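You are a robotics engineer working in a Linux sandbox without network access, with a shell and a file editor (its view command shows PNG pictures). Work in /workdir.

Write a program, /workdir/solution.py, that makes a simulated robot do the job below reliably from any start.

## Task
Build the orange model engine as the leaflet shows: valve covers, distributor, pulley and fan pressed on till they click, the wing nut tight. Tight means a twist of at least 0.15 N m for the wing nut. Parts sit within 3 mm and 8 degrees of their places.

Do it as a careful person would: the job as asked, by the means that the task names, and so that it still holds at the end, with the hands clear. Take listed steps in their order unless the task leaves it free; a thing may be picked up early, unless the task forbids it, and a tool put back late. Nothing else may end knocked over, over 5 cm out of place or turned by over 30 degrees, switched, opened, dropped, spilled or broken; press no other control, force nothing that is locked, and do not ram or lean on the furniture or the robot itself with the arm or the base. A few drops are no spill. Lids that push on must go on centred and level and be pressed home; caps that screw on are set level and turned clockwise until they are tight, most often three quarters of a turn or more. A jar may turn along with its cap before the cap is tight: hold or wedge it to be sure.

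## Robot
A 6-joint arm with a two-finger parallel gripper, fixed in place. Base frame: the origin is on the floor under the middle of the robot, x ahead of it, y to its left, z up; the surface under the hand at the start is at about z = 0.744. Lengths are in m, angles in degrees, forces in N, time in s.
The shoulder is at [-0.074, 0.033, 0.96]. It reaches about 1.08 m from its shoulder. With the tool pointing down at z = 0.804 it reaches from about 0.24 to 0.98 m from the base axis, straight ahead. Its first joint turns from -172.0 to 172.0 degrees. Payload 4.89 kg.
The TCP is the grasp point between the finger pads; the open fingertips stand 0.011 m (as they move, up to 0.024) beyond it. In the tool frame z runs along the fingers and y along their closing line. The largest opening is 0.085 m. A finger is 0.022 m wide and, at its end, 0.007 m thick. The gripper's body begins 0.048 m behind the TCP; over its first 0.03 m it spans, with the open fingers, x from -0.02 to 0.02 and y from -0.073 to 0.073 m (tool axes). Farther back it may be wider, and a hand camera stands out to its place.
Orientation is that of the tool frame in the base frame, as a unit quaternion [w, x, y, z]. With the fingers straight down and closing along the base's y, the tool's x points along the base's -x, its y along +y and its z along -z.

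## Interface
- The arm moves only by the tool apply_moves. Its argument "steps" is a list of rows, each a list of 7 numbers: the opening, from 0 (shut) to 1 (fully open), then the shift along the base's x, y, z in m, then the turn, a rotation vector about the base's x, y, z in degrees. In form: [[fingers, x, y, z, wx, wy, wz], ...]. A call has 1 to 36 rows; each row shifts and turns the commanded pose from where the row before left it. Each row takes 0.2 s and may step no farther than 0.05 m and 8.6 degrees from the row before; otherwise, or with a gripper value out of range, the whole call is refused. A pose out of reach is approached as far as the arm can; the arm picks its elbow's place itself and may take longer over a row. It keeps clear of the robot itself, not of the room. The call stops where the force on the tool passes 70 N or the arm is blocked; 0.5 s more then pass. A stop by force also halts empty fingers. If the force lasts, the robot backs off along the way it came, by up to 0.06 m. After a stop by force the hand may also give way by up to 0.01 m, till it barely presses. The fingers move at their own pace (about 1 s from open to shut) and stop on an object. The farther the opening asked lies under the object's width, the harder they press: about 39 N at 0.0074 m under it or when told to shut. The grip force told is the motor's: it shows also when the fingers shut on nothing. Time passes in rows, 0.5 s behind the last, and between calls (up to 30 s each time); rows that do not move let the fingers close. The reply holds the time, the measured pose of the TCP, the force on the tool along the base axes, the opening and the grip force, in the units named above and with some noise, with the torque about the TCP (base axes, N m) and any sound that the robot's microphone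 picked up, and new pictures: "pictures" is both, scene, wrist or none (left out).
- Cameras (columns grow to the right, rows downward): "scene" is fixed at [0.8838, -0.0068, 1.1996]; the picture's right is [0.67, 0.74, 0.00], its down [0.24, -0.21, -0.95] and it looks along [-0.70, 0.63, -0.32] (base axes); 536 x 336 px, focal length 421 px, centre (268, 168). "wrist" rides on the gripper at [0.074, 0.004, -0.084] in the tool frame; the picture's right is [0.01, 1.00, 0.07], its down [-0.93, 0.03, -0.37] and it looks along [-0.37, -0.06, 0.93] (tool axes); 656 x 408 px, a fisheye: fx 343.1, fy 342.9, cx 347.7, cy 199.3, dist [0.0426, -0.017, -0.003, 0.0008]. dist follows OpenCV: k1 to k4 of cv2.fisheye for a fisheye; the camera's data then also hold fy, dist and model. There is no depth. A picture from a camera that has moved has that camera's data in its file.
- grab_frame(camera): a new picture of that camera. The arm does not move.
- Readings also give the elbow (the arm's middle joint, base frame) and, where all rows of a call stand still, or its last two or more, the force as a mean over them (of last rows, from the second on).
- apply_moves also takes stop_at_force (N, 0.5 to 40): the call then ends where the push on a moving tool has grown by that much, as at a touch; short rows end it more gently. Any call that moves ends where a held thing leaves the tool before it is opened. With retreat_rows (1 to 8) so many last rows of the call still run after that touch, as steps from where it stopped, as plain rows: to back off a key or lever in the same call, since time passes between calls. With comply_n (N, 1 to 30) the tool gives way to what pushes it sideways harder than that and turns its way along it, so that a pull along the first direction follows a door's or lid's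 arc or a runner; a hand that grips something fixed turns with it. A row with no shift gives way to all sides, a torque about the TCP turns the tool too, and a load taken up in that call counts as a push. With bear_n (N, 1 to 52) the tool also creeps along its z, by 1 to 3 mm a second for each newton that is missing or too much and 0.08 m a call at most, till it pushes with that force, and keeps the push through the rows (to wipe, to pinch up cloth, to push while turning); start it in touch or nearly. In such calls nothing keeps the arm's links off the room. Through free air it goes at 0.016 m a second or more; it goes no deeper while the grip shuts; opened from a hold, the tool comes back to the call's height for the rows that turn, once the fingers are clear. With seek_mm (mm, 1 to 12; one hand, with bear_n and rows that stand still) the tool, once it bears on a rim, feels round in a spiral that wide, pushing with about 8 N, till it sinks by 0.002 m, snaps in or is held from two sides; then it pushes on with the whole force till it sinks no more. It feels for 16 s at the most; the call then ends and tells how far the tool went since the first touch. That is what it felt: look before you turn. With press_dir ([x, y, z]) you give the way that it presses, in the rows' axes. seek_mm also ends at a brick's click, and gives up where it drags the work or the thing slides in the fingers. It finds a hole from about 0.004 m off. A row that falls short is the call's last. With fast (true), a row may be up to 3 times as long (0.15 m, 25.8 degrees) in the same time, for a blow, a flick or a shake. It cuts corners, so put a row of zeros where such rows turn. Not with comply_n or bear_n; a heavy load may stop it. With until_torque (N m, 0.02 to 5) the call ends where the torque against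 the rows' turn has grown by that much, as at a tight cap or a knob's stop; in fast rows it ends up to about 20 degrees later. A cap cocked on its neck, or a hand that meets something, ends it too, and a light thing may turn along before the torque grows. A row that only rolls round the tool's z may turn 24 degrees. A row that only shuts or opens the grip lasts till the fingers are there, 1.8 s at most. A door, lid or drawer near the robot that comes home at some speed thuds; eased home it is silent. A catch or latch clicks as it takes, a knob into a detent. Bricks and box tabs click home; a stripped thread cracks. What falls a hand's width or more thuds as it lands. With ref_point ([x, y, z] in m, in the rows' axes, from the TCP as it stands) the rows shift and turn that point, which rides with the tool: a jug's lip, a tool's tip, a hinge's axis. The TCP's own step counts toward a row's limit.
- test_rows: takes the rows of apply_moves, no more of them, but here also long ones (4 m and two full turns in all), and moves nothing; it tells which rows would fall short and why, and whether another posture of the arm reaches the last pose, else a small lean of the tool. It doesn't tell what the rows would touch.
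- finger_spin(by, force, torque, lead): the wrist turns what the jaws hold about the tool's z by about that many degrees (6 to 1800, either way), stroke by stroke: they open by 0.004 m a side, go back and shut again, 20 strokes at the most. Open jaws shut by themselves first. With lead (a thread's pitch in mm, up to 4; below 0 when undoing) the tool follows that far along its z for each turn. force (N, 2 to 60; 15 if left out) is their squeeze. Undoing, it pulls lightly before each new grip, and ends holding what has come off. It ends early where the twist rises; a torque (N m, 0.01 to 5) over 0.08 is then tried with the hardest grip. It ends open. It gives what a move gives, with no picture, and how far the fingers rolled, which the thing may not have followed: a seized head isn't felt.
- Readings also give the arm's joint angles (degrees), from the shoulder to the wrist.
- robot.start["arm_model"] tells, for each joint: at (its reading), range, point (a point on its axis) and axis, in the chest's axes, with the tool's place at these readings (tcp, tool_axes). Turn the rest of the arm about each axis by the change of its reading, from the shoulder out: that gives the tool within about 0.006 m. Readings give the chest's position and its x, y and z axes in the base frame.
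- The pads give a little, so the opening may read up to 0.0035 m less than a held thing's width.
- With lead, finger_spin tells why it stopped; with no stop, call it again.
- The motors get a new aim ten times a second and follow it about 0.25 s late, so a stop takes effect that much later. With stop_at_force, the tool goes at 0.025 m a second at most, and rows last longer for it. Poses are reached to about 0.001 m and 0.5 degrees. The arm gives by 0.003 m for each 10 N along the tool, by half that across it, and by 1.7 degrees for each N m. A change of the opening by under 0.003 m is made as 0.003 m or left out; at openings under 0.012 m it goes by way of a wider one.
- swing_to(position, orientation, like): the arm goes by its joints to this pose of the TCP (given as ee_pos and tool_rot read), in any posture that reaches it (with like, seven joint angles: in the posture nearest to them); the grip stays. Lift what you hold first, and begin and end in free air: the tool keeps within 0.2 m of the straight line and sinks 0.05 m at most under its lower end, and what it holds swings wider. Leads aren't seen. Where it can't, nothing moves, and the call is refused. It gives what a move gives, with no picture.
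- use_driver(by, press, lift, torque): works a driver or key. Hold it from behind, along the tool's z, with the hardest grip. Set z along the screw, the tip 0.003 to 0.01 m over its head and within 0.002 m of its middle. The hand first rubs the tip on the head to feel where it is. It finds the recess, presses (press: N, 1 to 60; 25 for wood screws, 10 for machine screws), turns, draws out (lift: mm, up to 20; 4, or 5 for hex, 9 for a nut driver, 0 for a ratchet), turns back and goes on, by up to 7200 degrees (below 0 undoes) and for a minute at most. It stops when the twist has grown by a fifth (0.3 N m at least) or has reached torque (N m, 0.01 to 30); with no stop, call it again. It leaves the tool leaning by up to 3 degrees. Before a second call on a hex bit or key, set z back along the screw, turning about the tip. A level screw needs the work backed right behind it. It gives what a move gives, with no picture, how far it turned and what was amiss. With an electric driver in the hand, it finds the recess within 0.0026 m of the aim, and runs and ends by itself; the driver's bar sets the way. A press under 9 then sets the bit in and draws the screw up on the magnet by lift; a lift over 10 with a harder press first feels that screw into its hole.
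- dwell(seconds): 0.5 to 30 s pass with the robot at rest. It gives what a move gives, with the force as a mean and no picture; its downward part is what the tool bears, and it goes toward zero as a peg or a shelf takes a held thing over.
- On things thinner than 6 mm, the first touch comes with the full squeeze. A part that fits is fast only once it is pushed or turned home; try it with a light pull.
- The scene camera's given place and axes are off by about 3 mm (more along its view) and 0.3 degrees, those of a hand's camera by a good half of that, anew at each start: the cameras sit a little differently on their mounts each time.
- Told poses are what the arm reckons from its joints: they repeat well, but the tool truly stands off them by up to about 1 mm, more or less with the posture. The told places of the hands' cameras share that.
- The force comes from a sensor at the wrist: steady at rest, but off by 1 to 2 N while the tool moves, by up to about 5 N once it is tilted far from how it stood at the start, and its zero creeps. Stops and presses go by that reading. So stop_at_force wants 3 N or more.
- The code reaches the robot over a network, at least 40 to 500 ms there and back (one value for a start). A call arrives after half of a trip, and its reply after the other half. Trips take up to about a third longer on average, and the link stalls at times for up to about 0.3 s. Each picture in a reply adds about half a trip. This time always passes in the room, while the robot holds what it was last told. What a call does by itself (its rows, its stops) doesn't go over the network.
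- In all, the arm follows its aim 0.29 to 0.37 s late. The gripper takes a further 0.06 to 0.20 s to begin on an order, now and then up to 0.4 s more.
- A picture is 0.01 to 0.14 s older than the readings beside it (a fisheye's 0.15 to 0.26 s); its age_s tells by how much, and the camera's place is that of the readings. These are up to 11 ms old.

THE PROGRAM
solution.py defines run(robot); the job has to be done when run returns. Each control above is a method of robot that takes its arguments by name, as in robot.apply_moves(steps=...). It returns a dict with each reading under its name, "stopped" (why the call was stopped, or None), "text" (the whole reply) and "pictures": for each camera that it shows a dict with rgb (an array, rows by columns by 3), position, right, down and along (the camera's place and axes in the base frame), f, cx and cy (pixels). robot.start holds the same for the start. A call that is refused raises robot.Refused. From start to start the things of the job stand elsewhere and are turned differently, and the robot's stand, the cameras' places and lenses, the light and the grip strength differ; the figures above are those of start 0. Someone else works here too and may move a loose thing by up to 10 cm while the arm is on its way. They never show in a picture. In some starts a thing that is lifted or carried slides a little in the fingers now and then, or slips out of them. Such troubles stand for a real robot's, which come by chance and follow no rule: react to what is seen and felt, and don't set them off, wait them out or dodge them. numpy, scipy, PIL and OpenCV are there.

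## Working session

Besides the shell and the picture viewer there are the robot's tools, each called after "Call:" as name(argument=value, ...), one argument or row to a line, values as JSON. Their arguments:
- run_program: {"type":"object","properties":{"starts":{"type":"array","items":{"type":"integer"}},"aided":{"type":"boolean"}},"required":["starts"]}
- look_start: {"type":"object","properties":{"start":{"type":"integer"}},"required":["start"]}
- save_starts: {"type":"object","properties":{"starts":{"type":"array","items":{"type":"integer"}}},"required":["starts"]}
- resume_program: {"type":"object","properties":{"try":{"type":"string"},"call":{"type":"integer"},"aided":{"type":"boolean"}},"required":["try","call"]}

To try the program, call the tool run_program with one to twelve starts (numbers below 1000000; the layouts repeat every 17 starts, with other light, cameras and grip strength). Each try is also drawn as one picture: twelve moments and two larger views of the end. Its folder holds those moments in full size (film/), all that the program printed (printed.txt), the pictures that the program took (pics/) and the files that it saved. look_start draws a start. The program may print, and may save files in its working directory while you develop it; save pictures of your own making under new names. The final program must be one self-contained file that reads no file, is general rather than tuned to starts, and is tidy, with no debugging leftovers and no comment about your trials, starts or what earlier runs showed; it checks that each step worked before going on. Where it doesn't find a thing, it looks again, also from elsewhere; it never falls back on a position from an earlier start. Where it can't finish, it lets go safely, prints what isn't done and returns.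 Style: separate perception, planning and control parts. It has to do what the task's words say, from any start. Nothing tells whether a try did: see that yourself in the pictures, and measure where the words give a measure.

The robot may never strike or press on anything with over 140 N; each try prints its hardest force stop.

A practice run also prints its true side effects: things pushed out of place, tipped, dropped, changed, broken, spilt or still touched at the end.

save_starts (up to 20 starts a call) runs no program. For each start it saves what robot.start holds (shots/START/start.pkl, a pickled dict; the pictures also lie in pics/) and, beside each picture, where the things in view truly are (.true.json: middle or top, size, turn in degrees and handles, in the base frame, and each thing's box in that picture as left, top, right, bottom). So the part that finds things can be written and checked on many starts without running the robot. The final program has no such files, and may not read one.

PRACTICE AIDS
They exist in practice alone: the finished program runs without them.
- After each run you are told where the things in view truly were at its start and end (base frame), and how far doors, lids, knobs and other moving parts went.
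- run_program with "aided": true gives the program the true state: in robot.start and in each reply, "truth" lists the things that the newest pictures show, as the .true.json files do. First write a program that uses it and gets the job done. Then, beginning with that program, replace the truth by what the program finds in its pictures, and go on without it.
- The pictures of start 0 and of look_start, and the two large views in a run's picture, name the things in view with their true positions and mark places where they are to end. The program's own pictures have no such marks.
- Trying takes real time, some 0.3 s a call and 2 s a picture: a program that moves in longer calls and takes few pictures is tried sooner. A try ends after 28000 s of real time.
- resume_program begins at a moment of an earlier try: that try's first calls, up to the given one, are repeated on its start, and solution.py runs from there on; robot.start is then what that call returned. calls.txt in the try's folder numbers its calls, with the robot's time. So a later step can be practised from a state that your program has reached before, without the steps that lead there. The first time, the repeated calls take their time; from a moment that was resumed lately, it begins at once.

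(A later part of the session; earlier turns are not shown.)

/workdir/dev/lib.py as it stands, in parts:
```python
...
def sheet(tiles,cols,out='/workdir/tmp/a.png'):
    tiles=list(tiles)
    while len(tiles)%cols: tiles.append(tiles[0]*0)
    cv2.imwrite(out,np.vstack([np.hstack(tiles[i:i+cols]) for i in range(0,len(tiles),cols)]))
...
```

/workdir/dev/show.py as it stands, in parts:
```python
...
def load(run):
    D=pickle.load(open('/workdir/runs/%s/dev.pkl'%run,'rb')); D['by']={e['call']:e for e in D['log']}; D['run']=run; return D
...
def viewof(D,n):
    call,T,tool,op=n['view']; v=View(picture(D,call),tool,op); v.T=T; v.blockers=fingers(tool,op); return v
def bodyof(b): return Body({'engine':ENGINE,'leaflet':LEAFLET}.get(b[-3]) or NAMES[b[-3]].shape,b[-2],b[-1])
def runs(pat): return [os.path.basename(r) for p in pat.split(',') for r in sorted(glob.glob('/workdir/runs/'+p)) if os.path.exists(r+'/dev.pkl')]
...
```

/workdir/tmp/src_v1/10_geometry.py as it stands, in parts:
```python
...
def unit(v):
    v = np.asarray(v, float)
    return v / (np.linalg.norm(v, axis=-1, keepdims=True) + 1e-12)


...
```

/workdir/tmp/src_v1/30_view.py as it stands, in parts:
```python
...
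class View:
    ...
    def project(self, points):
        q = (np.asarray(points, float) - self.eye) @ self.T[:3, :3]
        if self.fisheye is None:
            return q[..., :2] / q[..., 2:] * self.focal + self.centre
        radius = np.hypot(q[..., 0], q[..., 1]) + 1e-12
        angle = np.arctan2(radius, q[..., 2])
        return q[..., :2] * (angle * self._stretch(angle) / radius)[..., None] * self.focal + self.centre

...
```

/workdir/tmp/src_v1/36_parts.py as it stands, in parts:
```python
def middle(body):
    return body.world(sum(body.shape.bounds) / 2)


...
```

```bash
cd /workdir && cat src/60_arm.py src/62_bench.py src/70_job.py
```

```text
# ======================================================================================
# Control: the arm, and the steps of the job
# ======================================================================================

class Setback(Exception):
    """A step did not work."""


class Arm:
    """The robot's controls in terms of poses, with its newest readings."""

    def __init__(self, robot):
        self.robot = robot
        self.kinematics = Kinematics(robot.start)
        self.clicks = 0
        self.take(robot.start)
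        self.grip = self.opening
        self.correction = np.eye(4)
        self.mounts = []

    def take(self, reply):
        w, x, y, z = reply['tool_rot']
        self.tool = pose(Rotation.from_quat([x, y, z, w]).as_matrix(), reply['ee_pos'])
        self.opening = reply['opening']
        self.force = np.array(reply.get('mean force', reply['wrist_force']), float)
        self.torque = np.array(reply['wrist_torque'], float)
        self.gripping = reply['grasp_force'] > 8 and self.opening > 2 * MM
        self.clicks += any(sound in str(reply.get('heard')) for sound in ('snap', 'click'))
        self.reply = reply
        return reply

    @property
    def mount(self):
        """The camera's pose in the tool's frame."""
        rotation = Rotation.from_matrix([T[:3, :3] for T in self.mounts]).mean().as_matrix()
        return pose(rotation, np.mean([T[:3, 3] for T in self.mounts], 0)) @ self.correction

    def row(self, move=(0, 0, 0), rotvec=(0, 0, 0)):
        return [float(v) for v in (np.clip(self.grip / WIDEST, 0, 1), *move, *rotvec)]

    def rows(self, poses, step=0.035, swing=7.5):
        rows = []
        for a, b in zip([self.tool] + poses, poses):
            move, rotvec = b[:3, 3] - a[:3, 3], rotvec_between(a, b)
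            count = int(max(np.linalg.norm(move) / step, np.linalg.norm(rotvec) / swing)) + 1
            rows += [self.row(move / count, rotvec / count)] * count
        return rows

    def send(self, rows, **options):
        """Runs the rows, and tells why they were stopped, if they were."""
        for first in range(0, len(rows), 36):
            stopped = self.take(self.robot.apply_moves(steps=rows[first:first + 36], **options))['stopped']
            if stopped and 'left the tool' in stopped:
                raise Setback('it slipped out of the fingers')
            if stopped:
                return stopped
        return None

    def follow(self, legs, step=0.035):
        """Moves through free air, and pauses at the end of each leg so as not to cut the corner."""
        stopped = self.send(self.rows([T for leg in legs for T in leg + leg[-1:]], step))
        if stopped or np.linalg.norm(self.tool[:3, 3] - legs[-1][-1][:3, 3]) > 5 * MM:
            raise Setback(stopped or 'the arm fell short')

    def creep(self, goal, force=6, step=5 * MM):
        """Moves slowly, and tells whether a touch ended the move."""
        return self.send(self.rows([goal], step, 3), stop_at_force=force) is not None

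        self.grip = opening
        self.send([self.row()] * 2)

    def rest(self):
        """The force on the tool at rest."""
        self.send([self.row()] * 3)
        return self.force

    def look(self):
        """A picture from the hand's camera, taken at rest."""
        self.send([self.row()] * 2, pictures='wrist')
        return self.view(self.reply)

    def view(self, reply):
        view = View(reply['pictures']['wrist'], opening=self.opening)
        self.mounts.append(inverse(self.tool) @ view.T)
        view.T = view.T @ self.correction
        view.tool = self.tool = view.T @ inverse(self.mount)
        view.blockers = fingers(view.tool, self.opening)
        return view


class Part:
    """A part of the kit and where it was seen last; the body is None while its place is not known."""

    def __init__(self, step):
        self.step, self.kind = step, step.kind
        self.body = None
        self.mounted = self.fixed = False


class Bench:
    """What is known of the things on the table, and the looks that keep it up to date."""

    TABLE = 0.744
    # Where the camera looks to and from, in the engine's frame, and how the hand is turned.
    SURVEY = [((-0.21, -0.02, 0), (-0.21, -0.05, 0.31), 90), ((-0.04, 0.06, 0.03), (-0.13, 0.08, 0.31), 20),
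              ((-0.01, -0.02, 0.09), (-0.11, -0.14, 0.29), 45), ((0, -0.08, 0.04), (0, -0.17, 0.27), 90),
              ((0.01, -0.02, 0.09), (0.11, -0.14, 0.29), 135), ((0.04, 0.06, 0.03), (0.13, 0.08, 0.31), 160),
              ((0.18, 0, 0), (0.19, -0.04, 0.31), 90)]

    def __init__(self, arm):
        self.arm = arm
        self.parts = [Part(step) for step in STEPS]
        self.engine = self.leaflet = self.wrist = None
        self.views = []

    def bodies(self, without=None):
        return [self.engine] + [part.body for part in self.parts if part.body and part is not without]

    def space(self, without=None):
        """The room for the arm. It keeps out of the neighbouring work, which begins beside the mat."""
        loose = [part.body for part in self.parts if part.body and without in (None, part)]
        left = min([-0.3] + [apply(inverse(self.engine.T), middle(body))[0] - 0.045 for body in loose])
        neighbours = Body(NEIGHBOURS, self.engine.T @ shift(left * X))
        return Space(self.arm.kinematics, self.wrist, self.engine.T[2, 3],
                     self.bodies(without) + [self.leaflet, neighbours])

    def seat(self, step, engine=None):
        engine = engine or self.engine
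        return engine.T @ pose(step.seat[:3, :3], step.seat[:3, 3] * MM * engine.scale)

    def travel(self, goal, load=None, grip=None):
        if grip is not None:
            self.arm.set_grip(grip)
        legs = self.space().way(self.arm.tool, goal, self.arm.opening, load)
        if legs is None:
            raise Setback('there is no free way')
        self.arm.follow(legs)

    def look_at(self, target, distance, yaw, direction=Z, clear=True):
        """A view of the target, or None where the camera cannot get one."""
        tool = viewpoint(self.space(), self.arm.mount, target, distance, yaw, self.arm.opening, direction, clear)
        if tool is None:
            return None
        self.travel(tool)
        return self.arm.look()

    def find_engine(self):
        arm, start = self.arm, self.arm.robot.start
        spots = [spot_engine(view, self.TABLE) for view in (View(start['pictures']['scene']), arm.view(start))]
        self.wrist = wrist_shape(arm.mount)
        sweep = [0.7 * turn((heading(arm.tool[:3, 3]) + a) * Z)[:3, 0] + self.TABLE * Z
                 for a in (0, -25, -50, -75, 25, 50)]
        for place in leaders(spots, 2) + sweep:
            outward = unit(place * [1, 1, 0])
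            tool = aimed(arm.mount, place - 0.1 * outward + 0.43 * Z, place + 0.05 * Z, outward)
            legs = Space(arm.kinematics, self.wrist, self.TABLE + 0.27, []).way(arm.tool, tool, arm.opening)
            if legs:
                arm.follow(legs)
                self.views = [arm.look()]
                support, engine = match_engine(self.views[0], place)
                if support > 0.48:
                    self.engine, self.leaflet = engine, Body(LEAFLET, engine.T @ shift((0.4, 0.11, 0)))
                    return
        raise Setback('the engine was not found')

    def look_around(self):
        engine, views = self.engine.T, []
        for target, eye, yaw in self.SURVEY:
            line = apply(engine, eye) - apply(engine, target)
            views.append(self.look_at(apply(engine, target), np.linalg.norm(line), heading(engine[:3, 0]) + yaw, line, False))
        return [view for view in views if view]

    def survey(self):
        """Measures the engine, the camera's true mount and the leaflet, and finds the parts."""
        self.views += self.look_around()
        told, slack = self.views[0].T, (20, 20, 20, 0, 0, 5)
        engine = fit(self.engine, self.views, slack, reaches=(8, 6, 4, 3), scale_slack=5)
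        self.engine = fit(engine, self.views, slack, scale_slack=5, camera_slack=(2, 2, 3, 0.4, 0.4, 0.4))
        self.arm.correction = self.arm.correction @ inverse(told) @ self.views[0].T
        self.leaflet = find_leaflet(self.views, self.engine)
        self.take_stock(self.views)

    def take_stock(self, views):
        """Finds the loose parts in the views, the large ones first so that they are not taken for small ones."""
        loose = [part for part in self.parts if not part.mounted]
        for part in loose:
            part.body = None
        for part in sorted(loose, key=lambda part: -np.prod(np.ptp(part.kind.shape.bounds, axis=0))):
            plan = Plan(views, self.engine.T, (-0.42, 0.32), (-0.21, 0.2), self.bodies(), [self.leaflet])
            found = find_parts(part.kind, part.kind.rests[:1], plan, self.engine.scale, self.bodies())
            if found and found[0][0] > 0.3:
                part.body = found[0][1]
            note('stock', part.kind.name, [round(s, 2) for s, _ in found[:2]], body=part.body)  #DEV

    def inspect(self, part):
        """Measures a loose part from close by, and returns the view; None if it is not there."""
        place = middle(part.body)
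        view = self.look_at(place, 0.17, heading(place))
        if view is None:
            return None
        others = self.bodies(part)
        plan = Plan([view], shift((*place[:2], self.engine.T[2, 3])), both(0.12), both(0.12), others, [self.leaflet])
        found = find_parts(part.kind, part.kind.rests, plan, self.engine.scale, others, [part.body])
        part.body = found[0][1] if found and found[0][0] > 0.35 else None
        note('inspect', part.kind.name, [round(s, 2) for s, _ in found[:3]], body=found and found[0][1], view=view)  #DEV
        return view if part.body else None

    def locate(self, part):
        """Finds a loose part wherever it is now, and returns a close view of it."""
        for again in range(3):
            if again or part.body is None:
                self.take_stock(self.look_around())
            for _ in range(3):
                if part.body is None:
                    break
                place = middle(part.body)
                view = self.inspect(part)
                if view and np.linalg.norm(middle(part.body) - place) < 0.025:
                    return view
        raise Setback('it was not found')


class Fitter:
    """Takes the parts from the table and puts them on the engine."""

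    def __init__(self, arm, bench):
        self.arm, self.bench = arm, bench
        self.load = None   # the held part, in the tool's frame

    def install(self, part):
        for _ in range(5):
            mark(self, part)  #DEV
            try:
                if not part.mounted:
                    self.move(part)
                if part.mounted and not part.fixed:
                    mark(self, part)  #DEV
                    self.press(part) if part.step.fixing == 'click' else self.tighten(part)
                if part.fixed:
                    return
            except Setback as setback:
                note('SETBACK', part.kind.name, setback)  #DEV
                print(f'{part.kind.name}: {setback}')
        raise Setback('giving up')

    def plan(self, part):
        """A transfer for the part, and whether it ends on the seat rather than at a handier place on the table."""
        bench, space = self.bench, self.bench.space(part)
        direct = plan_mounting(space, part.step, part.body, bench.seat(part.step))
        if direct and direct.source.cost < 1.6:
            return direct, True
        spot = free_spots(space, apply(bench.engine.T, grid(0.02, 0.18 * X, 0.04 * Y) - 0.07 * Y))[0]
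        laying = plan_laying(space, part.kind, part.body, part.kind.rests[0], spot)
        if not (laying or direct):
            raise Setback('the hand cannot get at it')
        return laying or direct, not laying

    def move(self, part):
        view = self.bench.locate(part)
        transfer, direct = self.plan(part)
        note('plan', direct, round(transfer.cost, 1), 'lean', round(np.degrees(np.arctan2(transfer.hold[0, 2], -transfer.hold[2, 2]))))  #DEV
        try:
            self.pick(part, transfer, view)
            if direct:
                self.mount(part, transfer)
            else:
                self.lay_down(part, transfer.target)
        finally:
            self.let_go(part, transfer.source)

    def let_go(self, part, berth):
        """After a setback: puts back what is still held, or notes where it was lost."""
        arm = self.arm
        if self.load:
            arm.rest()
            if arm.gripping:
                self.lay_down(part, berth)
            else:
                place = middle(self.load.at(arm.tool @ self.load.T))
                lying = resting(part.kind, part.kind.rests[0], self.load.scale)
                part.body, self.load = lying.at(shift((*place[:2], self.bench.engine.T[2, 3])) @ lying.T), None
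                arm.follow([[shift(0.03 * Z) @ arm.tool]])

    def pick(self, part, transfer, view):
        arm, bench, source = self.arm, self.bench, transfer.source
        bench.travel(shift(source.away) @ source.tool, grip=source.opening)
        views, others = [view, arm.look()], bench.bodies(part)
        body = settle_on_table(part.body.at(source.part), views, others, (5, 4, 3, 2, 1.5))
        note('pregrasp', part.kind.name, round(likeness(part.kind, body, views[1:], others), 2), mm(middle(body) - middle(part.body)), body=body, view=views[1])  #DEV
        if likeness(part.kind, body, views[1:], others) < 0.22:
            raise Setback('it has been moved')
        part.body = body
        held = inverse(transfer.hold)[:3, 3]
        swing = rotvec_between(source.part, body.T)[2] if part.kind.period or abs(body.T[2, 2]) < 0.9 else 0
        tool = pose((turn(swing * Z) @ source.tool)[:3, :3], apply(body.T, held))
        blocked = arm.creep(tool) and np.linalg.norm(arm.tool[:3, 3] - tool[:3, 3]) > 2 * MM
        if not blocked:
            arm.set_grip(max(transfer.width - 10 * MM, 0))
        note('grip', blocked, mm(arm.tool[:3, 3] - tool[:3, 3]), mm(transfer.width), mm(arm.opening), arm.reply['grasp_force'], arm.force)  #DEV
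        if blocked or not arm.gripping or abs(arm.opening - transfer.width) > 2.5 * MM:
            self.release(source)
            raise Setback('the fingers did not get hold of it')
        self.load, part.body = body.at(inverse(arm.tool) @ body.T), None
        arm.follow([[shift(source.away) @ arm.tool]], 0.015)
        self.measure_load(part.kind, arm.look())

    def release(self, berth):
        self.load = None
        self.arm.set_grip(berth.opening)
        self.arm.follow([[shift(berth.away) @ self.arm.tool]], 0.01)

    def lay_down(self, part, berth):
        arm, tool = self.arm, berth.part @ inverse(self.load.T)
        if self.bench.space().room_along([tool], berth.opening) < -1 * MM:
            tool = berth.tool
        self.bench.travel(shift(berth.away) @ tool, self.load)
        if not arm.creep(shift(2 * MM * Z) @ tool, 5, 3 * MM):
            arm.creep(shift(-2 * MM * Z) @ tool, 3, 1 * MM)
        part.body = self.load.at(arm.tool @ self.load.T)
        note('laid', mm(arm.tool[:3, 3] - tool[:3, 3]))  #DEV
        self.release(berth)

    def measure_load(self, kind, view):
        if not self.arm.gripping:
            raise Setback('it slipped out of the fingers')
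        body = self.load.at(view.tool @ self.load.T)
        pads = view.tool @ shift((fingertip(view.opening) - 6 * MM) * Z)
        fitted = fit(body, [view], (2, 0.5, 1, 1, 4, 1), pads, (8, 6, 4, 3, 2, 2))
        note('load', kind.name, round(edge_support(fitted, view)[0], 2), mm(view.tool[:3, :3].T @ (fitted.T[:3, 3] - body.T[:3, 3])), np.round(view.tool[:3, :3].T @ rotvec_between(body.T, fitted.T), 1), body=fitted, view=view)  #DEV
        self.load = fitted.at(inverse(view.tool) @ fitted.T)

    def mount(self, part, transfer):
        seat = self.line_up(part, transfer)
        mark(self, part, transfer, seat)  #DEV
        self.put_on(part, transfer, seat)

    def put_on(self, part, transfer, seat):
        arm, bench, clicks = self.arm, self.bench, self.arm.clicks
        self.slide_on(part, seat)
        if part.step.fixing == 'click' and arm.clicks == clicks:
            arm.creep(shift(-12 * MM * seat[:3, 2]) @ arm.tool, 25, 1 * MM)
            note('push', self.gap(seat), arm.force, arm.reply.get('heard'), bool(arm.reply['stopped']))  #DEV
        if part.step.fixing == 'screw':
            self.screw(part, seat)
        self.measure_load(part.kind, arm.look())  #DEV
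        part.body, part.mounted = self.load.at(seat), True
        part.fixed = part.step.fixing != 'click' or arm.clicks > clicks
        self.release(transfer.target)
        self.check_seat(part)

    def line_up(self, part, transfer):
        """Brings the held part over its pegs, and returns the pose in which it would be home."""
        arm, bench, step = self.arm, self.bench, part.step
        twist = inverse(bench.seat(step)) @ transfer.target.part
        off = shift((step.peg + 5) * MM * bench.engine.scale * Z)
        bench.travel(transfer.target.part @ off @ shift(0.01 * Z) @ inverse(self.load.T), self.load)
        view = arm.look()
        self.measure_load(part.kind, view)
        held = self.load.at(view.tool @ self.load.T)
        engine = fit(bench.engine, [view], (1, 1, 0.5, 0.15, 0.15, 0.3), shift(bench.seat(step)[:3, 3]), others=bench.bodies()[1:] + [held])
        note('engine', round(edge_support(engine, view, bench.bodies()[1:] + [held])[0], 2), mm(apply(inverse(bench.seat(step)), bench.seat(step, engine)[:3, 3])), np.round(rotvec_between(bench.engine.T, engine.T), 2), body=engine, view=view)  #DEV
        seat = bench.seat(step, engine) @ twist
        arm.creep(seat @ off @ inverse(self.load.T))
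        return seat

    def gap(self, seat):
        """How far the held part still is from home."""
        return (inverse(seat) @ self.arm.tool @ self.load.T)[2, 3]

    def slide_on(self, part, seat):
        """Slides the held part onto its pegs, and feels for them where it bears on their tips."""
        arm, peg = self.arm, part.step.peg * MM * self.load.scale
        for move in [np.eye(4)] + feeling_pattern(False, part.kind is COVER):
            self.peck(seat @ move)
            if self.gap(seat) < peg - 2.5 * MM:
                break
        for move in feeling_pattern(True, bool(part.kind.period)):
            if self.gap(seat) < 2.8 * MM or part.step.fixing == 'screw':
                return
            self.peck(seat @ move)
        arm.follow([[shift((peg + 0.01 - self.gap(seat)) * seat[:3, 2]) @ arm.tool]], 5 * MM)
        raise Setback('it does not slide on')

    def peck(self, seat):
        arm, gap = self.arm, self.gap(seat)
        up = shift(1.5 * MM * seat[:3, 2]) @ arm.tool
        arm.send(arm.rows([up, seat @ shift((gap + 1.5 * MM) * Z) @ inverse(self.load.T)]))
        arm.creep(seat @ shift(-5 * MM * Z) @ inverse(self.load.T), 6, 2 * MM)
        note('peck', mm((inverse(seat) @ arm.tool @ self.load.T)[:3, 3]), seat[:3, :3].T @ arm.force, bool(arm.reply['stopped']), arm.reply.get('heard'))  #DEV

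    def check_seat(self, part):
        view, others = self.arm.look(), self.bench.bodies(part)
        body = fit(part.body, [view], (1, 1, 3, 2, 2, 2), reaches=(8, 6, 4, 3, 2, 2), others=others)
        note('seated', part.kind.name, part.fixed, round(edge_support(body, view, others)[0], 2), mm(apply(inverse(part.body.T), body.T[:3, 3])), np.round(rotvec_between(part.body.T, body.T), 1), body=body, view=view)  #DEV

    def press(self, part):
        """Presses a part that sits on its pegs with the shut fingertips, till it clicks."""
        arm, axis, clicks = self.arm, part.body.T[:3, 2], self.arm.clicks
        tool = plan_pressing(self.bench.space(part), part.body)
        if tool is None:
            raise Setback('the fingers cannot get at it')
        self.bench.travel(shift(0.02 * axis) @ tool, grip=0.0)
        idle = arm.rest()
        arm.creep(shift(-3 * MM * axis) @ tool, 5, 3 * MM)
        for _ in range(16):
            if arm.clicks > clicks or (arm.force - idle) @ axis > 52 or (tool - arm.tool)[:3, 3] @ axis > 6 * MM:
                break
            arm.send([arm.row(-2 * MM * axis)] + [arm.row()] * 3)
            note('press', mm(part.body.T[:3, :3].T @ (arm.tool - tool)[:3, 3]), part.body.T[:3, :3].T @ (arm.force - idle), arm.reply.get('heard'))  #DEV
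        part.fixed = arm.clicks > clicks
        arm.send([arm.row(8 * MM * axis)] * 6)
        self.check_seat(part)

    def screw(self, part, seat):
        arm = self.arm
        for _ in range(3):
            goal = about(seat[:3, 3], 60 * -Z) @ shift(-0.3 * MM * Z) @ arm.tool
            arm.send(arm.rows([goal]), until_torque=0.15)
            note('screw', mm(self.gap(seat)), arm.force, arm.torque, arm.reply['stopped'], arm.reply.get('heard'))  #DEV


def run(robot):
    arm = Arm(robot)
    bench = Bench(arm)
    fitter = Fitter(arm, bench)
    try:
        bench.find_engine()
        bench.survey()
        for part in bench.parts:
            fitter.install(part)
    except (Setback, robot.Refused) as setback:
        print(f'Stopped: {setback}.')
    undone = [part.kind.name for part in bench.parts if not part.fixed]
    print('Not done: ' + ', '.join(undone) if undone else 'The engine is built.')
```

```bash
cd /workdir && for f in dev/build.py dev/wrap.py dev/ed.py dev/lib.py dev/show.py dev/pics.py dev/n.sh dev/calls.py dev/slide.py tmp/x1.py tmp/t22.py; do echo "#### $f"; cat $f; done; ls runs
```

```text
#### dev/build.py
# build.py [final] [-v] [resume RUN CALL FILE]
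import sys,glob,pickle,base64,zlib,re
a=sys.argv[1:]
s=''.join(open(f).read() for f in sorted(glob.glob('/workdir/src/*.py')))
if 'final' in a: s=''.join(l for l in s.splitlines(True) if not l.rstrip().endswith('#DEV'))
else:
    s+=open('/workdir/dev/wrap.py').read()+'VERBOSE=%s\nSTATE=None\n'%('-v' in a)
    if 'resume' in a:
        run,call,f=a[a.index('resume')+1:][:3]
        m=[m for m in pickle.load(open('/workdir/runs/%s/dev.pkl'%run,'rb'))['marks'] if m['call']==int(call)][-1]
        s+='STATE=pickle.loads(zlib.decompress(base64.b64decode(%r)))\n'%base64.b64encode(zlib.compress(pickle.dumps(m)))+open(f).read()
    if 'extra' in a: s+=open(a[a.index('extra')+1]).read()
compile(s,'solution.py','exec'); open('/workdir/solution.py','w').write(s); print(len(s.splitlines()),'lines')
#### dev/wrap.py


# ---------------- development wrapper ----------------
import pickle, base64, zlib, time, traceback
np.set_printoptions(precision=2, suppress=True, linewidth=200, legacy='1.25')
DEV = dict(log=[], notes=[], marks=[], calls=0, truth={}, tiles=[])
TRUE = {'intake manifold':MANIFOLD,'distributor':DISTRIBUTOR,'finned valve cover':COVER,'crank pulley':PULLEY,'cooling fan':FAN,'carburetor':CARBURETOR,'round air cleaner':CLEANER,'wing nut':NUT}
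CENTRE = {'intake manifold':10.25,'distributor':17,'finned valve cover':8,'crank pulley':7,'cooling fan':13,'carburetor':11,'round air cleaner':8.5,'wing nut':7.4}
def mm(v): return np.round(np.asarray(v) * 1000, 1)
def _name(body): return next((n for n, k in TRUE.items() if k.shape is body.shape), 'engine')
def note(*a, body=None, view=None):
    text = '%d ' % DEV['calls'] + ' '.join(str(x) for x in a).replace('np.float64', '')
    if body:
        n = _name(body); cs = DEV['truth'].get(n)
        if cs: text += ' err%s' % mm(min((body.world(CENTRE[n] * MM * Z) - c for c in cs), key=np.linalg.norm))
    DEV['notes'].append(dict(text=text, call=DEV['calls'], body=(_name(body), body.T, body.scale) if body else None,
                             view=view and (getattr(view, 'call', 0), view.T, view.tool, view.opening)))
    if VERBOSE: print(text)
def _plain(x):
    if isinstance(x, Body): return ('Body', 'leaflet' if x.shape is LEAFLET else _name(x), x.T, x.scale)
    if isinstance(x, (Transfer, Berth)): return (type(x).__name__, *map(_plain, x))
    if isinstance(x, Part): return ('Part', [s is x.step for s in STEPS].index(True))
    return x
def _rich(x, bench):
    if isinstance(x, tuple) and x and isinstance(x[0], str):
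        if x[0] == 'Body': return Body({'engine': ENGINE, 'leaflet': LEAFLET}.get(x[1]) or TRUE[x[1]].shape, x[2], x[3])
        if x[0] == 'Part': return bench.parts[x[1]]
        return globals()[x[0]](*[_rich(y, bench) for y in x[1:]])
    return x
def mark(fitter, *extra):
    b, a = fitter.bench, fitter.arm
    DEV['marks'].append(dict(call=DEV['calls'], start={k: v for k, v in START.items() if k in ('arm_model', 'chest axes', 'chest position')},
        arm=dict(correction=a.correction, mounts=a.mounts, grip=a.grip), engine=_plain(b.engine), leaflet=_plain(b.leaflet),
        parts=[(_plain(p.body), {k: v for k, v in vars(p).items() if k not in ('body', 'step', 'kind')}) for p in b.parts], load=_plain(fitter.load), extra=[_plain(x) for x in extra],
        more={k: v for k, v in vars(b).items() if isinstance(v, np.ndarray)}))
    note('MARK', len(extra))
class Logged:
    def __init__(self, robot): self.r, self.start, self.Refused = robot, START, robot.Refused
    def __getattr__(self, name):
        def call(**kw):
            o = getattr(self.r, name)(**kw); DEV['calls'] += 1
            e = dict(o, call=DEV['calls'], name=name, kw=kw)
            if o.get('pictures'):
                e['pictures'] = {c: dict(p, rgb=None) for c, p in o['pictures'].items()}
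                DEV['truth'] = {}
                for t in o.get('truth') or []: DEV['truth'].setdefault(t['name'], []).append(np.array(t.get('centre', (0, 0, 0))))
            DEV['log'].append(e)
            return {k: v for k, v in o.items() if k != 'truth'}
        return call
_view = Arm.view
def _tagged(self, reply):
    v = _view(self, reply); v.call = DEV['calls']; return v
Arm.view = _tagged
def restore(robot):
    m = STATE; arm = Arm(robot); vars(arm).update(m['arm']); bench = Bench(arm); fitter = Fitter(arm, bench)
    bench.engine, bench.leaflet, bench.wrist = _rich(m['engine'], bench), _rich(m['leaflet'], bench), wrist_shape(arm.mount)
    vars(bench).update(m['more'])
    for p, (b, done) in zip(bench.parts, m['parts']): p.body = _rich(b, bench); vars(p).update(done)
    fitter.load = _rich(m['load'], bench)
    return fitter, [_rich(x, bench) for x in m['extra']]
_run = run
def run(robot):
    global START
    START = dict(robot.start, **(STATE['start'] if STATE else {})); DEV['calls'] = STATE['call'] if STATE else 0
    DEV['log'].append(dict(START, call=DEV['calls'], name='start', kw={}, pictures={c: dict(p, rgb=None) for c, p in (START.get('pictures') or {}).items()}))
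    t0 = time.time()
    try:
        if STATE:
            fitter, extra = restore(Logged(robot)); resumed(fitter, *extra)
        else: _run(Logged(robot))
    except Exception:
        print(traceback.format_exc()[-900:])
    finally:
        print('calls', DEV['calls'], 'real %.0fs cpu %.0fs' % (time.time() - t0, time.process_time()))
        pickle.dump(DEV, open('dev.pkl', 'wb')); open('notes.txt', 'w').write('\n'.join(n['text'] for n in DEV['notes']) + '\n')
#### dev/ed.py
def sub(f,a,b,n=1):
    f='/workdir/'+f; s=open(f).read(); assert a in s,(f,a); assert n==0 or s.count(a)==n,(f,a,s.count(a)); open(f,'w').write(s.replace(a,b))
def cut(f,a,b,new):
    """replace from marker a up to (not including) marker b (None: the end)"""
    f='/workdir/'+f; s=open(f).read(); i=s.index(a); j=len(s) if b is None else s.index(b,i+1); open(f,'w').write(s[:i]+new+s[j:])
#### dev/lib.py
import sys,pickle,json,glob,time
for f in sorted(glob.glob('/workdir/src/*.py')): exec(compile(open(f).read(),f,'exec'))
np.set_printoptions(precision=3,suppress=True,linewidth=200)
def toolof(o):
    q=o['tool_rot']; return pose(Rotation.from_quat(list(q[1:])+list(q[:1])).as_matrix(),o['ee_pos'])
def mkview(o,cam=np.eye(4)):
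    T=toolof(o); v=View(o['pictures']['wrist'],T,o['opening']); v.blockers=fingers(T,o['opening']); v.T0=v.T.copy(); v.T=v.T@cam; return v
def draw(body,v,size=500,pad=1.15,others=(),text=''):
    P,uv,n=expected_edges(body,v,others); al=v.project(body.world(body.shape.corners())); c=(al.max(0)+al.min(0))/2; k=size/(np.ptp(al,axis=0).max()*pad+4)
    M=np.array([[k,0,size/2-k*c[0]],[0,k,size/2-k*c[1]]]); im=cv2.warpAffine(v.rgb[...,::-1].astype(np.uint8),M,(size,size),flags=cv2.INTER_CUBIC)
    if len(uv):
        d,st,_=find_edges(v,uv,n,2)
        for q,e,s in zip(uv*k+M[:,2],d,st): cv2.circle(im,(int(round(q[0])),int(round(q[1]))),1,(0,255,0) if abs(e)<.7 and s>.12 else (255,0,255),-1)
    cv2.putText(im,text,(3,14),0,.5,(0,0,0),3); cv2.putText(im,text,(3,14),0,.5,(0,255,255),1)
    return im
def sheet(tiles,cols,out='/workdir/tmp/a.png'):
    tiles=list(tiles)
    while len(tiles)%cols: tiles.append(tiles[0]*0)
    cv2.imwrite(out,np.vstack([np.hstack(tiles[i:i+cols]) for i in range(0,len(tiles),cols)]))
NAMES={'intake manifold':MANIFOLD,'distributor':DISTRIBUTOR,'finned valve cover':COVER,'crank pulley':PULLEY,'cooling fan':FAN,'carburetor':CARBURETOR,'round air cleaner':CLEANER,'wing nut':NUT}
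#### dev/show.py
# show.py RUN[,RUN..] regex [size cols pad]
exec(open('/workdir/dev/lib.py').read()); import re,os
def load(run):
    D=pickle.load(open('/workdir/runs/%s/dev.pkl'%run,'rb')); D['by']={e['call']:e for e in D['log']}; D['run']=run; return D
def picture(D,call,cam='wrist'):
    cs=[e['call'] for e in D['log'] if cam in (e.get('pictures') or {})]
    f=sorted(glob.glob('/workdir/runs/%s/pics/*_%s.png'%(D['run'],cam)),key=lambda f:int(os.path.basename(f).split('_')[0]))[cs.index(call)-len(cs)]
    return dict(D['by'][call]['pictures'][cam],rgb=cv2.imread(f)[...,::-1])
def viewof(D,n):
    call,T,tool,op=n['view']; v=View(picture(D,call),tool,op); v.T=T; v.blockers=fingers(tool,op); return v
def bodyof(b): return Body({'engine':ENGINE,'leaflet':LEAFLET}.get(b[-3]) or NAMES[b[-3]].shape,b[-2],b[-1])
def runs(pat): return [os.path.basename(r) for p in pat.split(',') for r in sorted(glob.glob('/workdir/runs/'+p)) if os.path.exists(r+'/dev.pkl')]
if __name__=='__main__' and sys.argv[0].endswith('show.py'):
    size,cols,pad=(list(map(float,sys.argv[3:]))+[380,4,1.4][len(sys.argv)-3:]); T=[]
    for run in runs(sys.argv[1]):
        D=load(run)
        for n in D['notes']:
            if n['view'] and n['body'] and re.search(sys.argv[2],n['text']): T.append(draw(bodyof(n['body']),viewof(D,n),int(size),pad,text=run[9:]+':'+n['text']))
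    sheet(T[:48],int(cols))
#### dev/pics.py
# pics.py cols scale crop(x0,y0,x1,y1 or -) RUN:c1,c2 ...
exec(open('/workdir/dev/show.py').read())
cols,sc=int(sys.argv[1]),float(sys.argv[2]); cr=[0,0,656,408] if sys.argv[3]=='-' else list(map(int,sys.argv[3].split(','))); T=[]
for a in sys.argv[4:]:
    r,cs=a.split(':'); D=load(r)
    for c in cs.split(','):
        im=cv2.resize(np.ascontiguousarray(picture(D,int(c))['rgb'][cr[1]:cr[3],cr[0]:cr[2],::-1]),None,fx=sc,fy=sc,interpolation=cv2.INTER_CUBIC if sc>=1 else cv2.INTER_AREA)
        cv2.putText(im,r[9:]+':'+c,(3,14),0,.5,(0,0,0),3); cv2.putText(im,r[9:]+':'+c,(3,14),0,.5,(0,255,255),1); T.append(im)
sheet(T,cols)
#### dev/n.sh
#!/bin/bash
# n.sh RUN regex
grep -v 'MARK' /workdir/runs/$1/notes.txt | awk '{ if ($2=="peck") {n++; last=$0; if (n>2) next} else {if (n>2) print "  ..(" n ") " last; n=0}; print }' | grep -E "$2" | cut -c1-140
#### dev/calls.py
import pickle,sys,numpy as np
D=pickle.load(open('/workdir/runs/%s/dev.pkl'%sys.argv[1],'rb')); a,b=map(int,sys.argv[2:4])
std=set(D['log'][0])|{'mean force',"joints allow a turn about the tool's z of",'truth'}
for e in D['log']:
    if a<=e['call']<=b: print(e['call'],e['t'],len(e['kw'].get('steps',[])),{k:v for k,v in e['kw'].items() if k not in('steps','press_dir')},e['ee_pos'],e['wrist_force'],e['wrist_torque'],e['opening'],e['grasp_force'],{k:str(v)[:45] for k,v in e.items() if k not in std})
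#### dev/slide.py
exec(open('/workdir/dev/show.py').read())
CENTRE = {'intake manifold':10.25,'distributor':17,'finned valve cover':8,'crank pulley':7,'cooling fan':13,'carburetor':11,'round air cleaner':8.5,'wing nut':7.4}
def carries(D):
    """(name, prior load, [load notes before any peck])"""
    out=[]; cur=None
    for n in D['notes']:
        w=n['text'].split()[1]
        if w=='pregrasp': pre=n
        if w=='grip': b=bodyof(pre['body']); T=toolof(D['by'][n['call']]); cur=[]; out.append((pre['body'][0],b.at(inverse(T)@b.T),cur,pre,T))
        if w=='load' and cur is not None: cur.append(n)
        if w=='peck': cur=None
    return out
def true(D,n):
    b=bodyof(n['body']); ts=[t for t in D['by'][n['view'][0]].get('truth') or [] if t['name']==n['body'][0]]
    return min(ts,key=lambda t:np.linalg.norm(t['centre']-middle(b))) if ts else None
if sys.argv[0].endswith('slide.py'):
  for run in runs(sys.argv[1]):
    D=load(run); quiet=0
    for name,L,ns,pre,T0 in carries(D):
        if not true(D,pre): continue
        c0=apply(inverse(T0),true(D,pre)['centre']); s=''; big=False
        for n in ns:
            T=n['view'][2]; t=true(D,n)
            if not t: continue
            d=(apply(inverse(T),t['centre'])-c0)*1e3; a=t['tilt']-angle_between((T@L.T)[:3,2],Z)
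            s+=' %s %.0f |'%(np.round(d,1),a); big|=max(abs(d[0]),abs(d[2]))>1.5 or abs(a)>1.5
        if big: print(run,pre['call'],name,s)
        else: quiet+=1
    print(run,'quiet',quiet)
#### tmp/x1.py
def _run(robot):
    arm = Arm(robot); bench = Bench(arm); f = Fitter(arm, bench); rng=np.random.default_rng(int(abs(robot.start['pictures']['scene']['position'][0])*1e5))
    bench.find_engine(); bench.survey(); mark(f)
    for part in bench.parts:
        name=[n for n,k in TRUE.items() if k is part.kind][0]
        try:
            rests=part.kind.rests[:]; del part.kind.rests[1:]
            view=part.body and bench.inspect(part); part.kind.rests[:]=rests
            if not view: continue
            space=bench.space(part); spot=free_spots(space, apply(bench.engine.T, grid(0.02, 0.18 * X, 0.04 * Y) - 0.06 * Y))[0]
            gentle=rng.random()<.35
            tr=plan_laying(space,part.kind,part.body,{'distributor':UPSIDE_DOWN,'cooling fan':ON_END}.get(name,rests[1]),spot)
            if not tr: print(name,'no plan'); continue
            f.measure_load=lambda *a: None
            f.pick(part,tr,view)
            if gentle: f.lay_down(part,tr.target)
            else:
                T=tr.target.tool; ax=unit(np.cross(Z,tr.target.part[:3,2])+1e-6*T[:3,1]); h=rng.uniform(.04,.1)
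                bench.travel(shift(h*Z)@T,f.load); arm.send(arm.rows([about(arm.tool[:3,3],rng.uniform(5,22)*ax+rng.normal(0,5,3))@arm.tool])); f.release(tr.target)
            def tru(): return min([t for t in DEV['log'][-1]['truth'] if t['name']==name],key=lambda t:np.linalg.norm(t['centre']-spot),default=None)
            bench.look_at(spot,.3,heading(spot)); t=tru()
            if not t: print(name,'gone'); continue
            c=np.array(t['centre']); part.body=Body(part.kind.shape,shift(c-middle(Body(part.kind.shape,tr.target.part)))@tr.target.part,bench.engine.scale)
            print(name[-8:],'gentle' if gentle else 'drop',t['tilt'],round((c[2]-spot[2])*1e3/bench.engine.scale),round(np.linalg.norm((c-spot)[:2])*1e3),end='; ')
            y=heading(c)+rng.uniform(-45,45)
            for d in (0,.65,-.65):
                v=bench.look_at(c,.17,y,Z+d*turn((y+90)*Z)[:3,0],False)
                if v: note('rest',name,t['tilt'],body=part.body,view=v)
            mark(f)
        except Setback as e:
            print(name,e); f.load=None; arm.set_grip(.085); arm.send([arm.row(.02*Z)]*4)
    for v in bench.look_around(): note('around',view=v)
#### tmp/t22.py
exec(open('dev/show.py').read())
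D=load('014_start15'); T=[]
def crop(D,c,name,size=450,r=.04):
    e=D['by'][c]; v=View(picture(D,c)); v.T=v.T@D['marks'][0]['arm']['correction']
    t=[t for t in e['truth'] if t['name']==name][0]; p=np.array(t['centre']); d=unit(p-v.eye); a=unit(np.cross(d,Z)); b=np.cross(d,a)
    x,y=np.meshgrid(*[np.linspace(-r,r,size)]*2)
    im=cv2.remap(v.rgb,v.project(p+x[...,None]*a+y[...,None]*b).astype(np.float32),None,cv2.INTER_CUBIC).clip(0,255).astype(np.uint8)[...,::-1].copy()
    cv2.putText(im,'%d tilt %d el %.0f'%(c,t['tilt'],angle_between(-d,Z)),(3,14),0,.5,(0,255,255),1); return im
if __name__=='__main__':
    sheet([crop(D,c,'round air cleaner') for c in (231,258,270,280,235,262,284,286,226,223,309,318)],4)
002_start3
003_start0
004_start12
005_start12
006_start3
007_start0
007_start1
007_start10
007_start11
007_start2
007_start3
007_start4
007_start5
007_start6
007_start7
007_start8
007_start9
008_start12
008_start13
008_start14
008_start15
008_start16
010_start12
011_start12
012_start12
013_start12
014_start14
014_start15
014_start3
014_start6
014_start8
014_start9
015_start3
016_start14
017_start18
017_start20
017_start24
017_start25
017_start29
017_start31
```

```bash
cd /workdir && for r in runs/017_*; do echo $r; grep rest $r/notes.txt | cut -c1-50 | awk '{printf "%s; ", $0} END {print ""}' | sed 's/ err[^;]*;/;/g; s/rest //g'; cat $r/printed.txt | cut -c1-300; done; python - <<'E'
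import pickle
D=pickle.load(open('/workdir/runs/017_start20/dev.pkl','rb'))
e=[e for e in D['log'] if e.get('truth')][5]
for t in e['truth'][:6]: print(t)
E
```

```text
runs/017_start18
34 intake manifold 0; 36 intake manifold 0; 38 intake manifold 0; 55 distributor 84; 57 distributor 84; 59 distributor 84; 78 finned valve cover 180; 80 finned valve cover 180; 82 finned valve cover 180; 99 finned valve cover 93; 101 finned valve cover 93; 103 finned valve cover 93; 
manifold drop 0 11 70; tributor drop 84 10 24; ve cover drop 180 9 50; ve cover gentle 93 48 3; crank pulley no plan
cooling fan no plan
carburetor no plan
round air cleaner there is no free way
wing nut there is no free way
Traceback (most recent call last):
  File "solution.py", line 1804, in run
    else: _run(Logged(robot))
          ~~~~^^^^^^^^^^^^^^^
  File "solution.py", line 1843, in _run
    for v in bench.look_around(): note('around',view=v)
             ~~~~~~~~~~~~~~~~~^^
  File "solution.py", line 1470, in look_around
    views.append(self.look_at(apply(engine, target), np.linalg.norm(line), heading(engine[:3, 0]) + yaw, line, False))
                 ~~~~~~~~~~~~^^^^^^^^^^^^^^^^^^^^^^^^^^^^^^^^^^^^^^^^^^^^^^^^^^^^^^^^^^^^^^^^^^^^^^^^^^^^^^^^^^^^^^^^
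  File "solution.py", line 1444, in look_at
    self.travel(tool)
    ~~~~~~~~~~~^^^^^^
  File "solution.py", line 1436, in travel
    raise Setback('there is no free way')
<run_path>.Setback: there is no free way

calls 127 real 579s cpu 103s
runs/017_start20
35 intake manifold 0; 37 intake manifold 0; 39 intake manifold 0; 57 distributor 180; 59 distributor 180; 61 distributor 180; 80 finned valve cover 180; 82 finned valve cover 180; 84 finned valve cover 180; 103 finned valve cover 180; 105 finned valve cover 180; 107 finned valve cover 180; 125 crank pulley 87; 127 crank pulley 87; 129 crank pulley 87; 146 cooling fan 180; 148 cooling fan 180; 150 cooling fan 180; 167 carburetor 90; 169 carburetor 90; 171 carburetor 90; 188 round air cleaner 90; 190 round air cleaner 90; 192 round air cleaner 90; 
manifold drop 0 10 45; tributor gentle 180 17 5; ve cover drop 180 7 66; ve cover drop 180 7 53; k pulley drop 87 15 32; ling fan drop 180 13 79; rburetor drop 90 15 52;  cleaner gentle 90 28 0; wing nut no plan
calls 208 real 754s cpu 119s
runs/017_start24
33 intake manifold 163; 35 intake manifold 163; 37 intake manifold 163; 55 distributor 180; 57 distributor 180; 59 distributor 180; 77 finned valve cover 180; 79 finned valve cover 180; 82 finned valve cover 180; 101 finned valve cover 93; 103 finned valve cover 93; 105 finned valve cover 93; 129 round air cleaner 180; 131 round air cleaner 180; 133 round air cleaner 180; 
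manifold drop 163 10 40; tributor gentle 180 17 0; ve cover drop 180 8 104; ve cover drop 93 13 73; crank pulley no plan
cooling fan no plan
carburetor no plan
 cleaner drop 180 8 57; wing nut no plan
calls 149 real 656s cpu 164s
runs/017_start25
34 intake manifold 0; 36 intake manifold 0; 38 intake manifold 0; 56 distributor 86; 58 distributor 86; 60 distributor 86; 76 finned valve cover 93; 78 finned valve cover 93; 80 finned valve cover 93; 101 cooling fan 153; 103 cooling fan 153; 105 cooling fan 153; 123 carburetor 0; 125 carburetor 0; 127 carburetor 0; 
manifold drop 0 11 35; tributor drop 86 10 49; ve cover gentle 93 64 6; finned valve cover no plan
crank pulley no plan
ling fan drop 153 16 17; rburetor drop 0 11 38; round air cleaner no plan
calls 146 real 675s cpu 144s
runs/017_start29
34 intake manifold 90; 36 intake manifold 90; 38 intake manifold 90; 57 finned valve cover 0; 59 finned valve cover 0; 61 finned valve cover 0; 78 finned valve cover 92; 80 finned valve cover 92; 82 finned valve cover 92; 99 crank pulley 180; 101 crank pulley 180; 103 crank pulley 180; 122 carburetor 90; 124 carburetor 90; 126 carburetor 90; 144 round air cleaner 0; 146 round air cleaner 0; 148 round air cleaner 0; 167 wing nut 90; 169 wing nut 90; 171 wing nut 90; 
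manifold gentle 90 18 1; distributor no plan
ve cover drop 0 9 34; ve cover gentle 92 49 1; k pulley drop 180 8 78; rburetor drop 90 16 30;  cleaner drop 0 10 50; wing nut gentle 90 7 2; calls 185 real 677s cpu 93s
runs/017_start31
35 intake manifold 90; 37 intake manifold 90; 39 intake manifold 90; 57 distributor 180; 59 distributor 180; 61 distributor 180; 80 finned valve cover 93; 82 finned valve cover 93; 84 finned valve cover 93; 111 crank pulley 87; 113 crank pulley 87; 115 crank pulley 87; 131 cooling fan 180; 133 cooling fan 180; 135 cooling fan 180; 152 carburetor 0; 154 carburetor 0; 156 carburetor 0; 
manifold gentle 90 16 1; tributor gentle 180 16 1; ve cover drop 93 11 72; finned valve cover it has been moved
k pulley gentle 87 14 7; ling fan gentle 180 11 33; rburetor drop 0 10 61; round air cleaner there is no free way
wing nut there is no free way
Traceback (most recent call last):
  File "solution.py", line 1804, in run
    else: _run(Logged(robot))
          ~~~~^^^^^^^^^^^^^^^
  File "solution.py", line 1843, in _run
    for v in bench.look_around(): note('around',view=v)
             ~~~~~~~~~~~~~~~~~^^
  File "solution.py", line 1470, in look_around
    views.append(self.look_at(apply(engine, target), np.linalg.norm(line), heading(engine[:3, 0]) + yaw, line, False))
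                 ~~~~~~~~~~~~^^^^^^^^^^^^^^^^^^^^^^^^^^^^^^^^^^^^^^^^^^^^^^^^^^^^^^^^^^^^^^^^^^^^^^^^^^^^^^^^^^^^^^^^
  File "solution.py", line 1444, in look_at
    self.travel(tool)
    ~~~~~~~~~~~^^^^^^
  File "solution.py", line 1436, in travel
    raise Setback('there is no free way')
<run_path>.Setback: there is no free way

calls 173 real 657s cpu 83s
{'name': 'intake manifold', 'centre': [0.397, 0.47, 0.747], 'size': [0.032, 0.068, 0.02], 'yaw': 145.0, 'tilt': 0, 'foot_top_z': [0.737, 0.757]}
{'name': 'carburetor', 'centre': [0.509, 0.437, 0.747], 'size': [0.028, 0.044, 0.021], 'yaw': 60.0, 'tilt': 0, 'foot_top_z': [0.737, 0.758]}
{'name': 'round air cleaner', 'centre': [0.527, 0.585, 0.745], 'size': [0.055, 0.055, 0.016], 'yaw': -15.0, 'tilt': 0, 'foot_top_z': [0.737, 0.753]}
{'name': 'distributor', 'centre': [0.302, 0.425, 0.746], 'size': [0.018, 0.018, 0.032], 'yaw': 38.0, 'tilt': 86, 'foot_top_z': [0.736, 0.756]}
{'name': 'finned valve cover', 'centre': [0.018, 0.54, 0.744], 'size': [0.025, 0.091, 0.015], 'yaw': 72.0, 'tilt': 0, 'foot_top_z': [0.737, 0.752]}
{'name': 'finned valve cover', 'centre': [0.418, 0.583, 0.744], 'size': [0.025, 0.091, 0.015], 'yaw': -81.0, 'tilt': 0, 'foot_top_z': [0.737, 0.752]}
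```

View /workdir/start0/pics/000_scene.png

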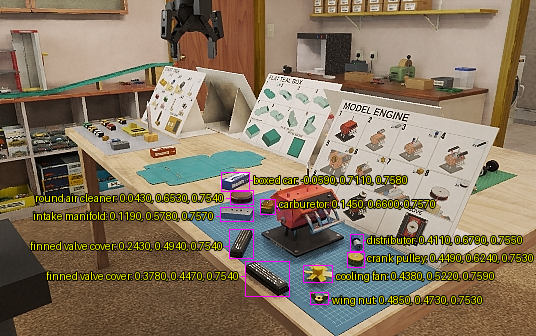

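```bash
cd /workdir && cat > tmp/t23.py <<'E'
exec(open('dev/show.py').read())
def truthof(D,n):
    b=bodyof(n['body']); ts=[t for t in D['by'][n['view'][0]].get('truth') or [] if t['name']==n['body'][0]]
    return min(ts,key=lambda t:np.linalg.norm(t['centre']-middle(b))) if ts else None
def crop(v,p,size=150,r=.04,text=''):
    d=unit(p-v.eye); a=unit(np.cross(v.T[:3,1],d)); b=np.cross(d,a)
    x,y=np.meshgrid(*[np.linspace(-r,r,size)]*2)
    im=cv2.remap(v.rgb,v.project(p+x[...,None]*a+y[...,None]*b).astype(np.float32),None,cv2.INTER_CUBIC).clip(0,255).astype(np.uint8)[...,::-1].copy()
    cv2.putText(im,text,(3,12),0,.4,(0,255,255),1); return im
def cases():
    for run in runs('017*'):
        D=load(run); ns=[n for n in D['notes'] if ' rest ' in n['text']]
        for i in range(0,len(ns),3): yield D,ns[i:i+3]
if sys.argv[0].endswith('t23.py'):
    T=[]
    for D,ns in sorted(cases(),key=lambda c:c[1][0]['body'][0]):
        if not re.search(sys.argv[1],ns[0]['text']): continue
        t=truthof(D,ns[0])
        for n in ns: T.append(crop(viewof(D,n),np.array(t['centre']),160,max(t['size'])*.62+.004,'%s:%d t%d'%(D['run'][9:],n['call'],t['tilt'])))
    sheet(T,9)
E
python tmp/t23.py 'manif|distr|pulley|fan|carb|clean|nut'
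```

```text
(no output)
```

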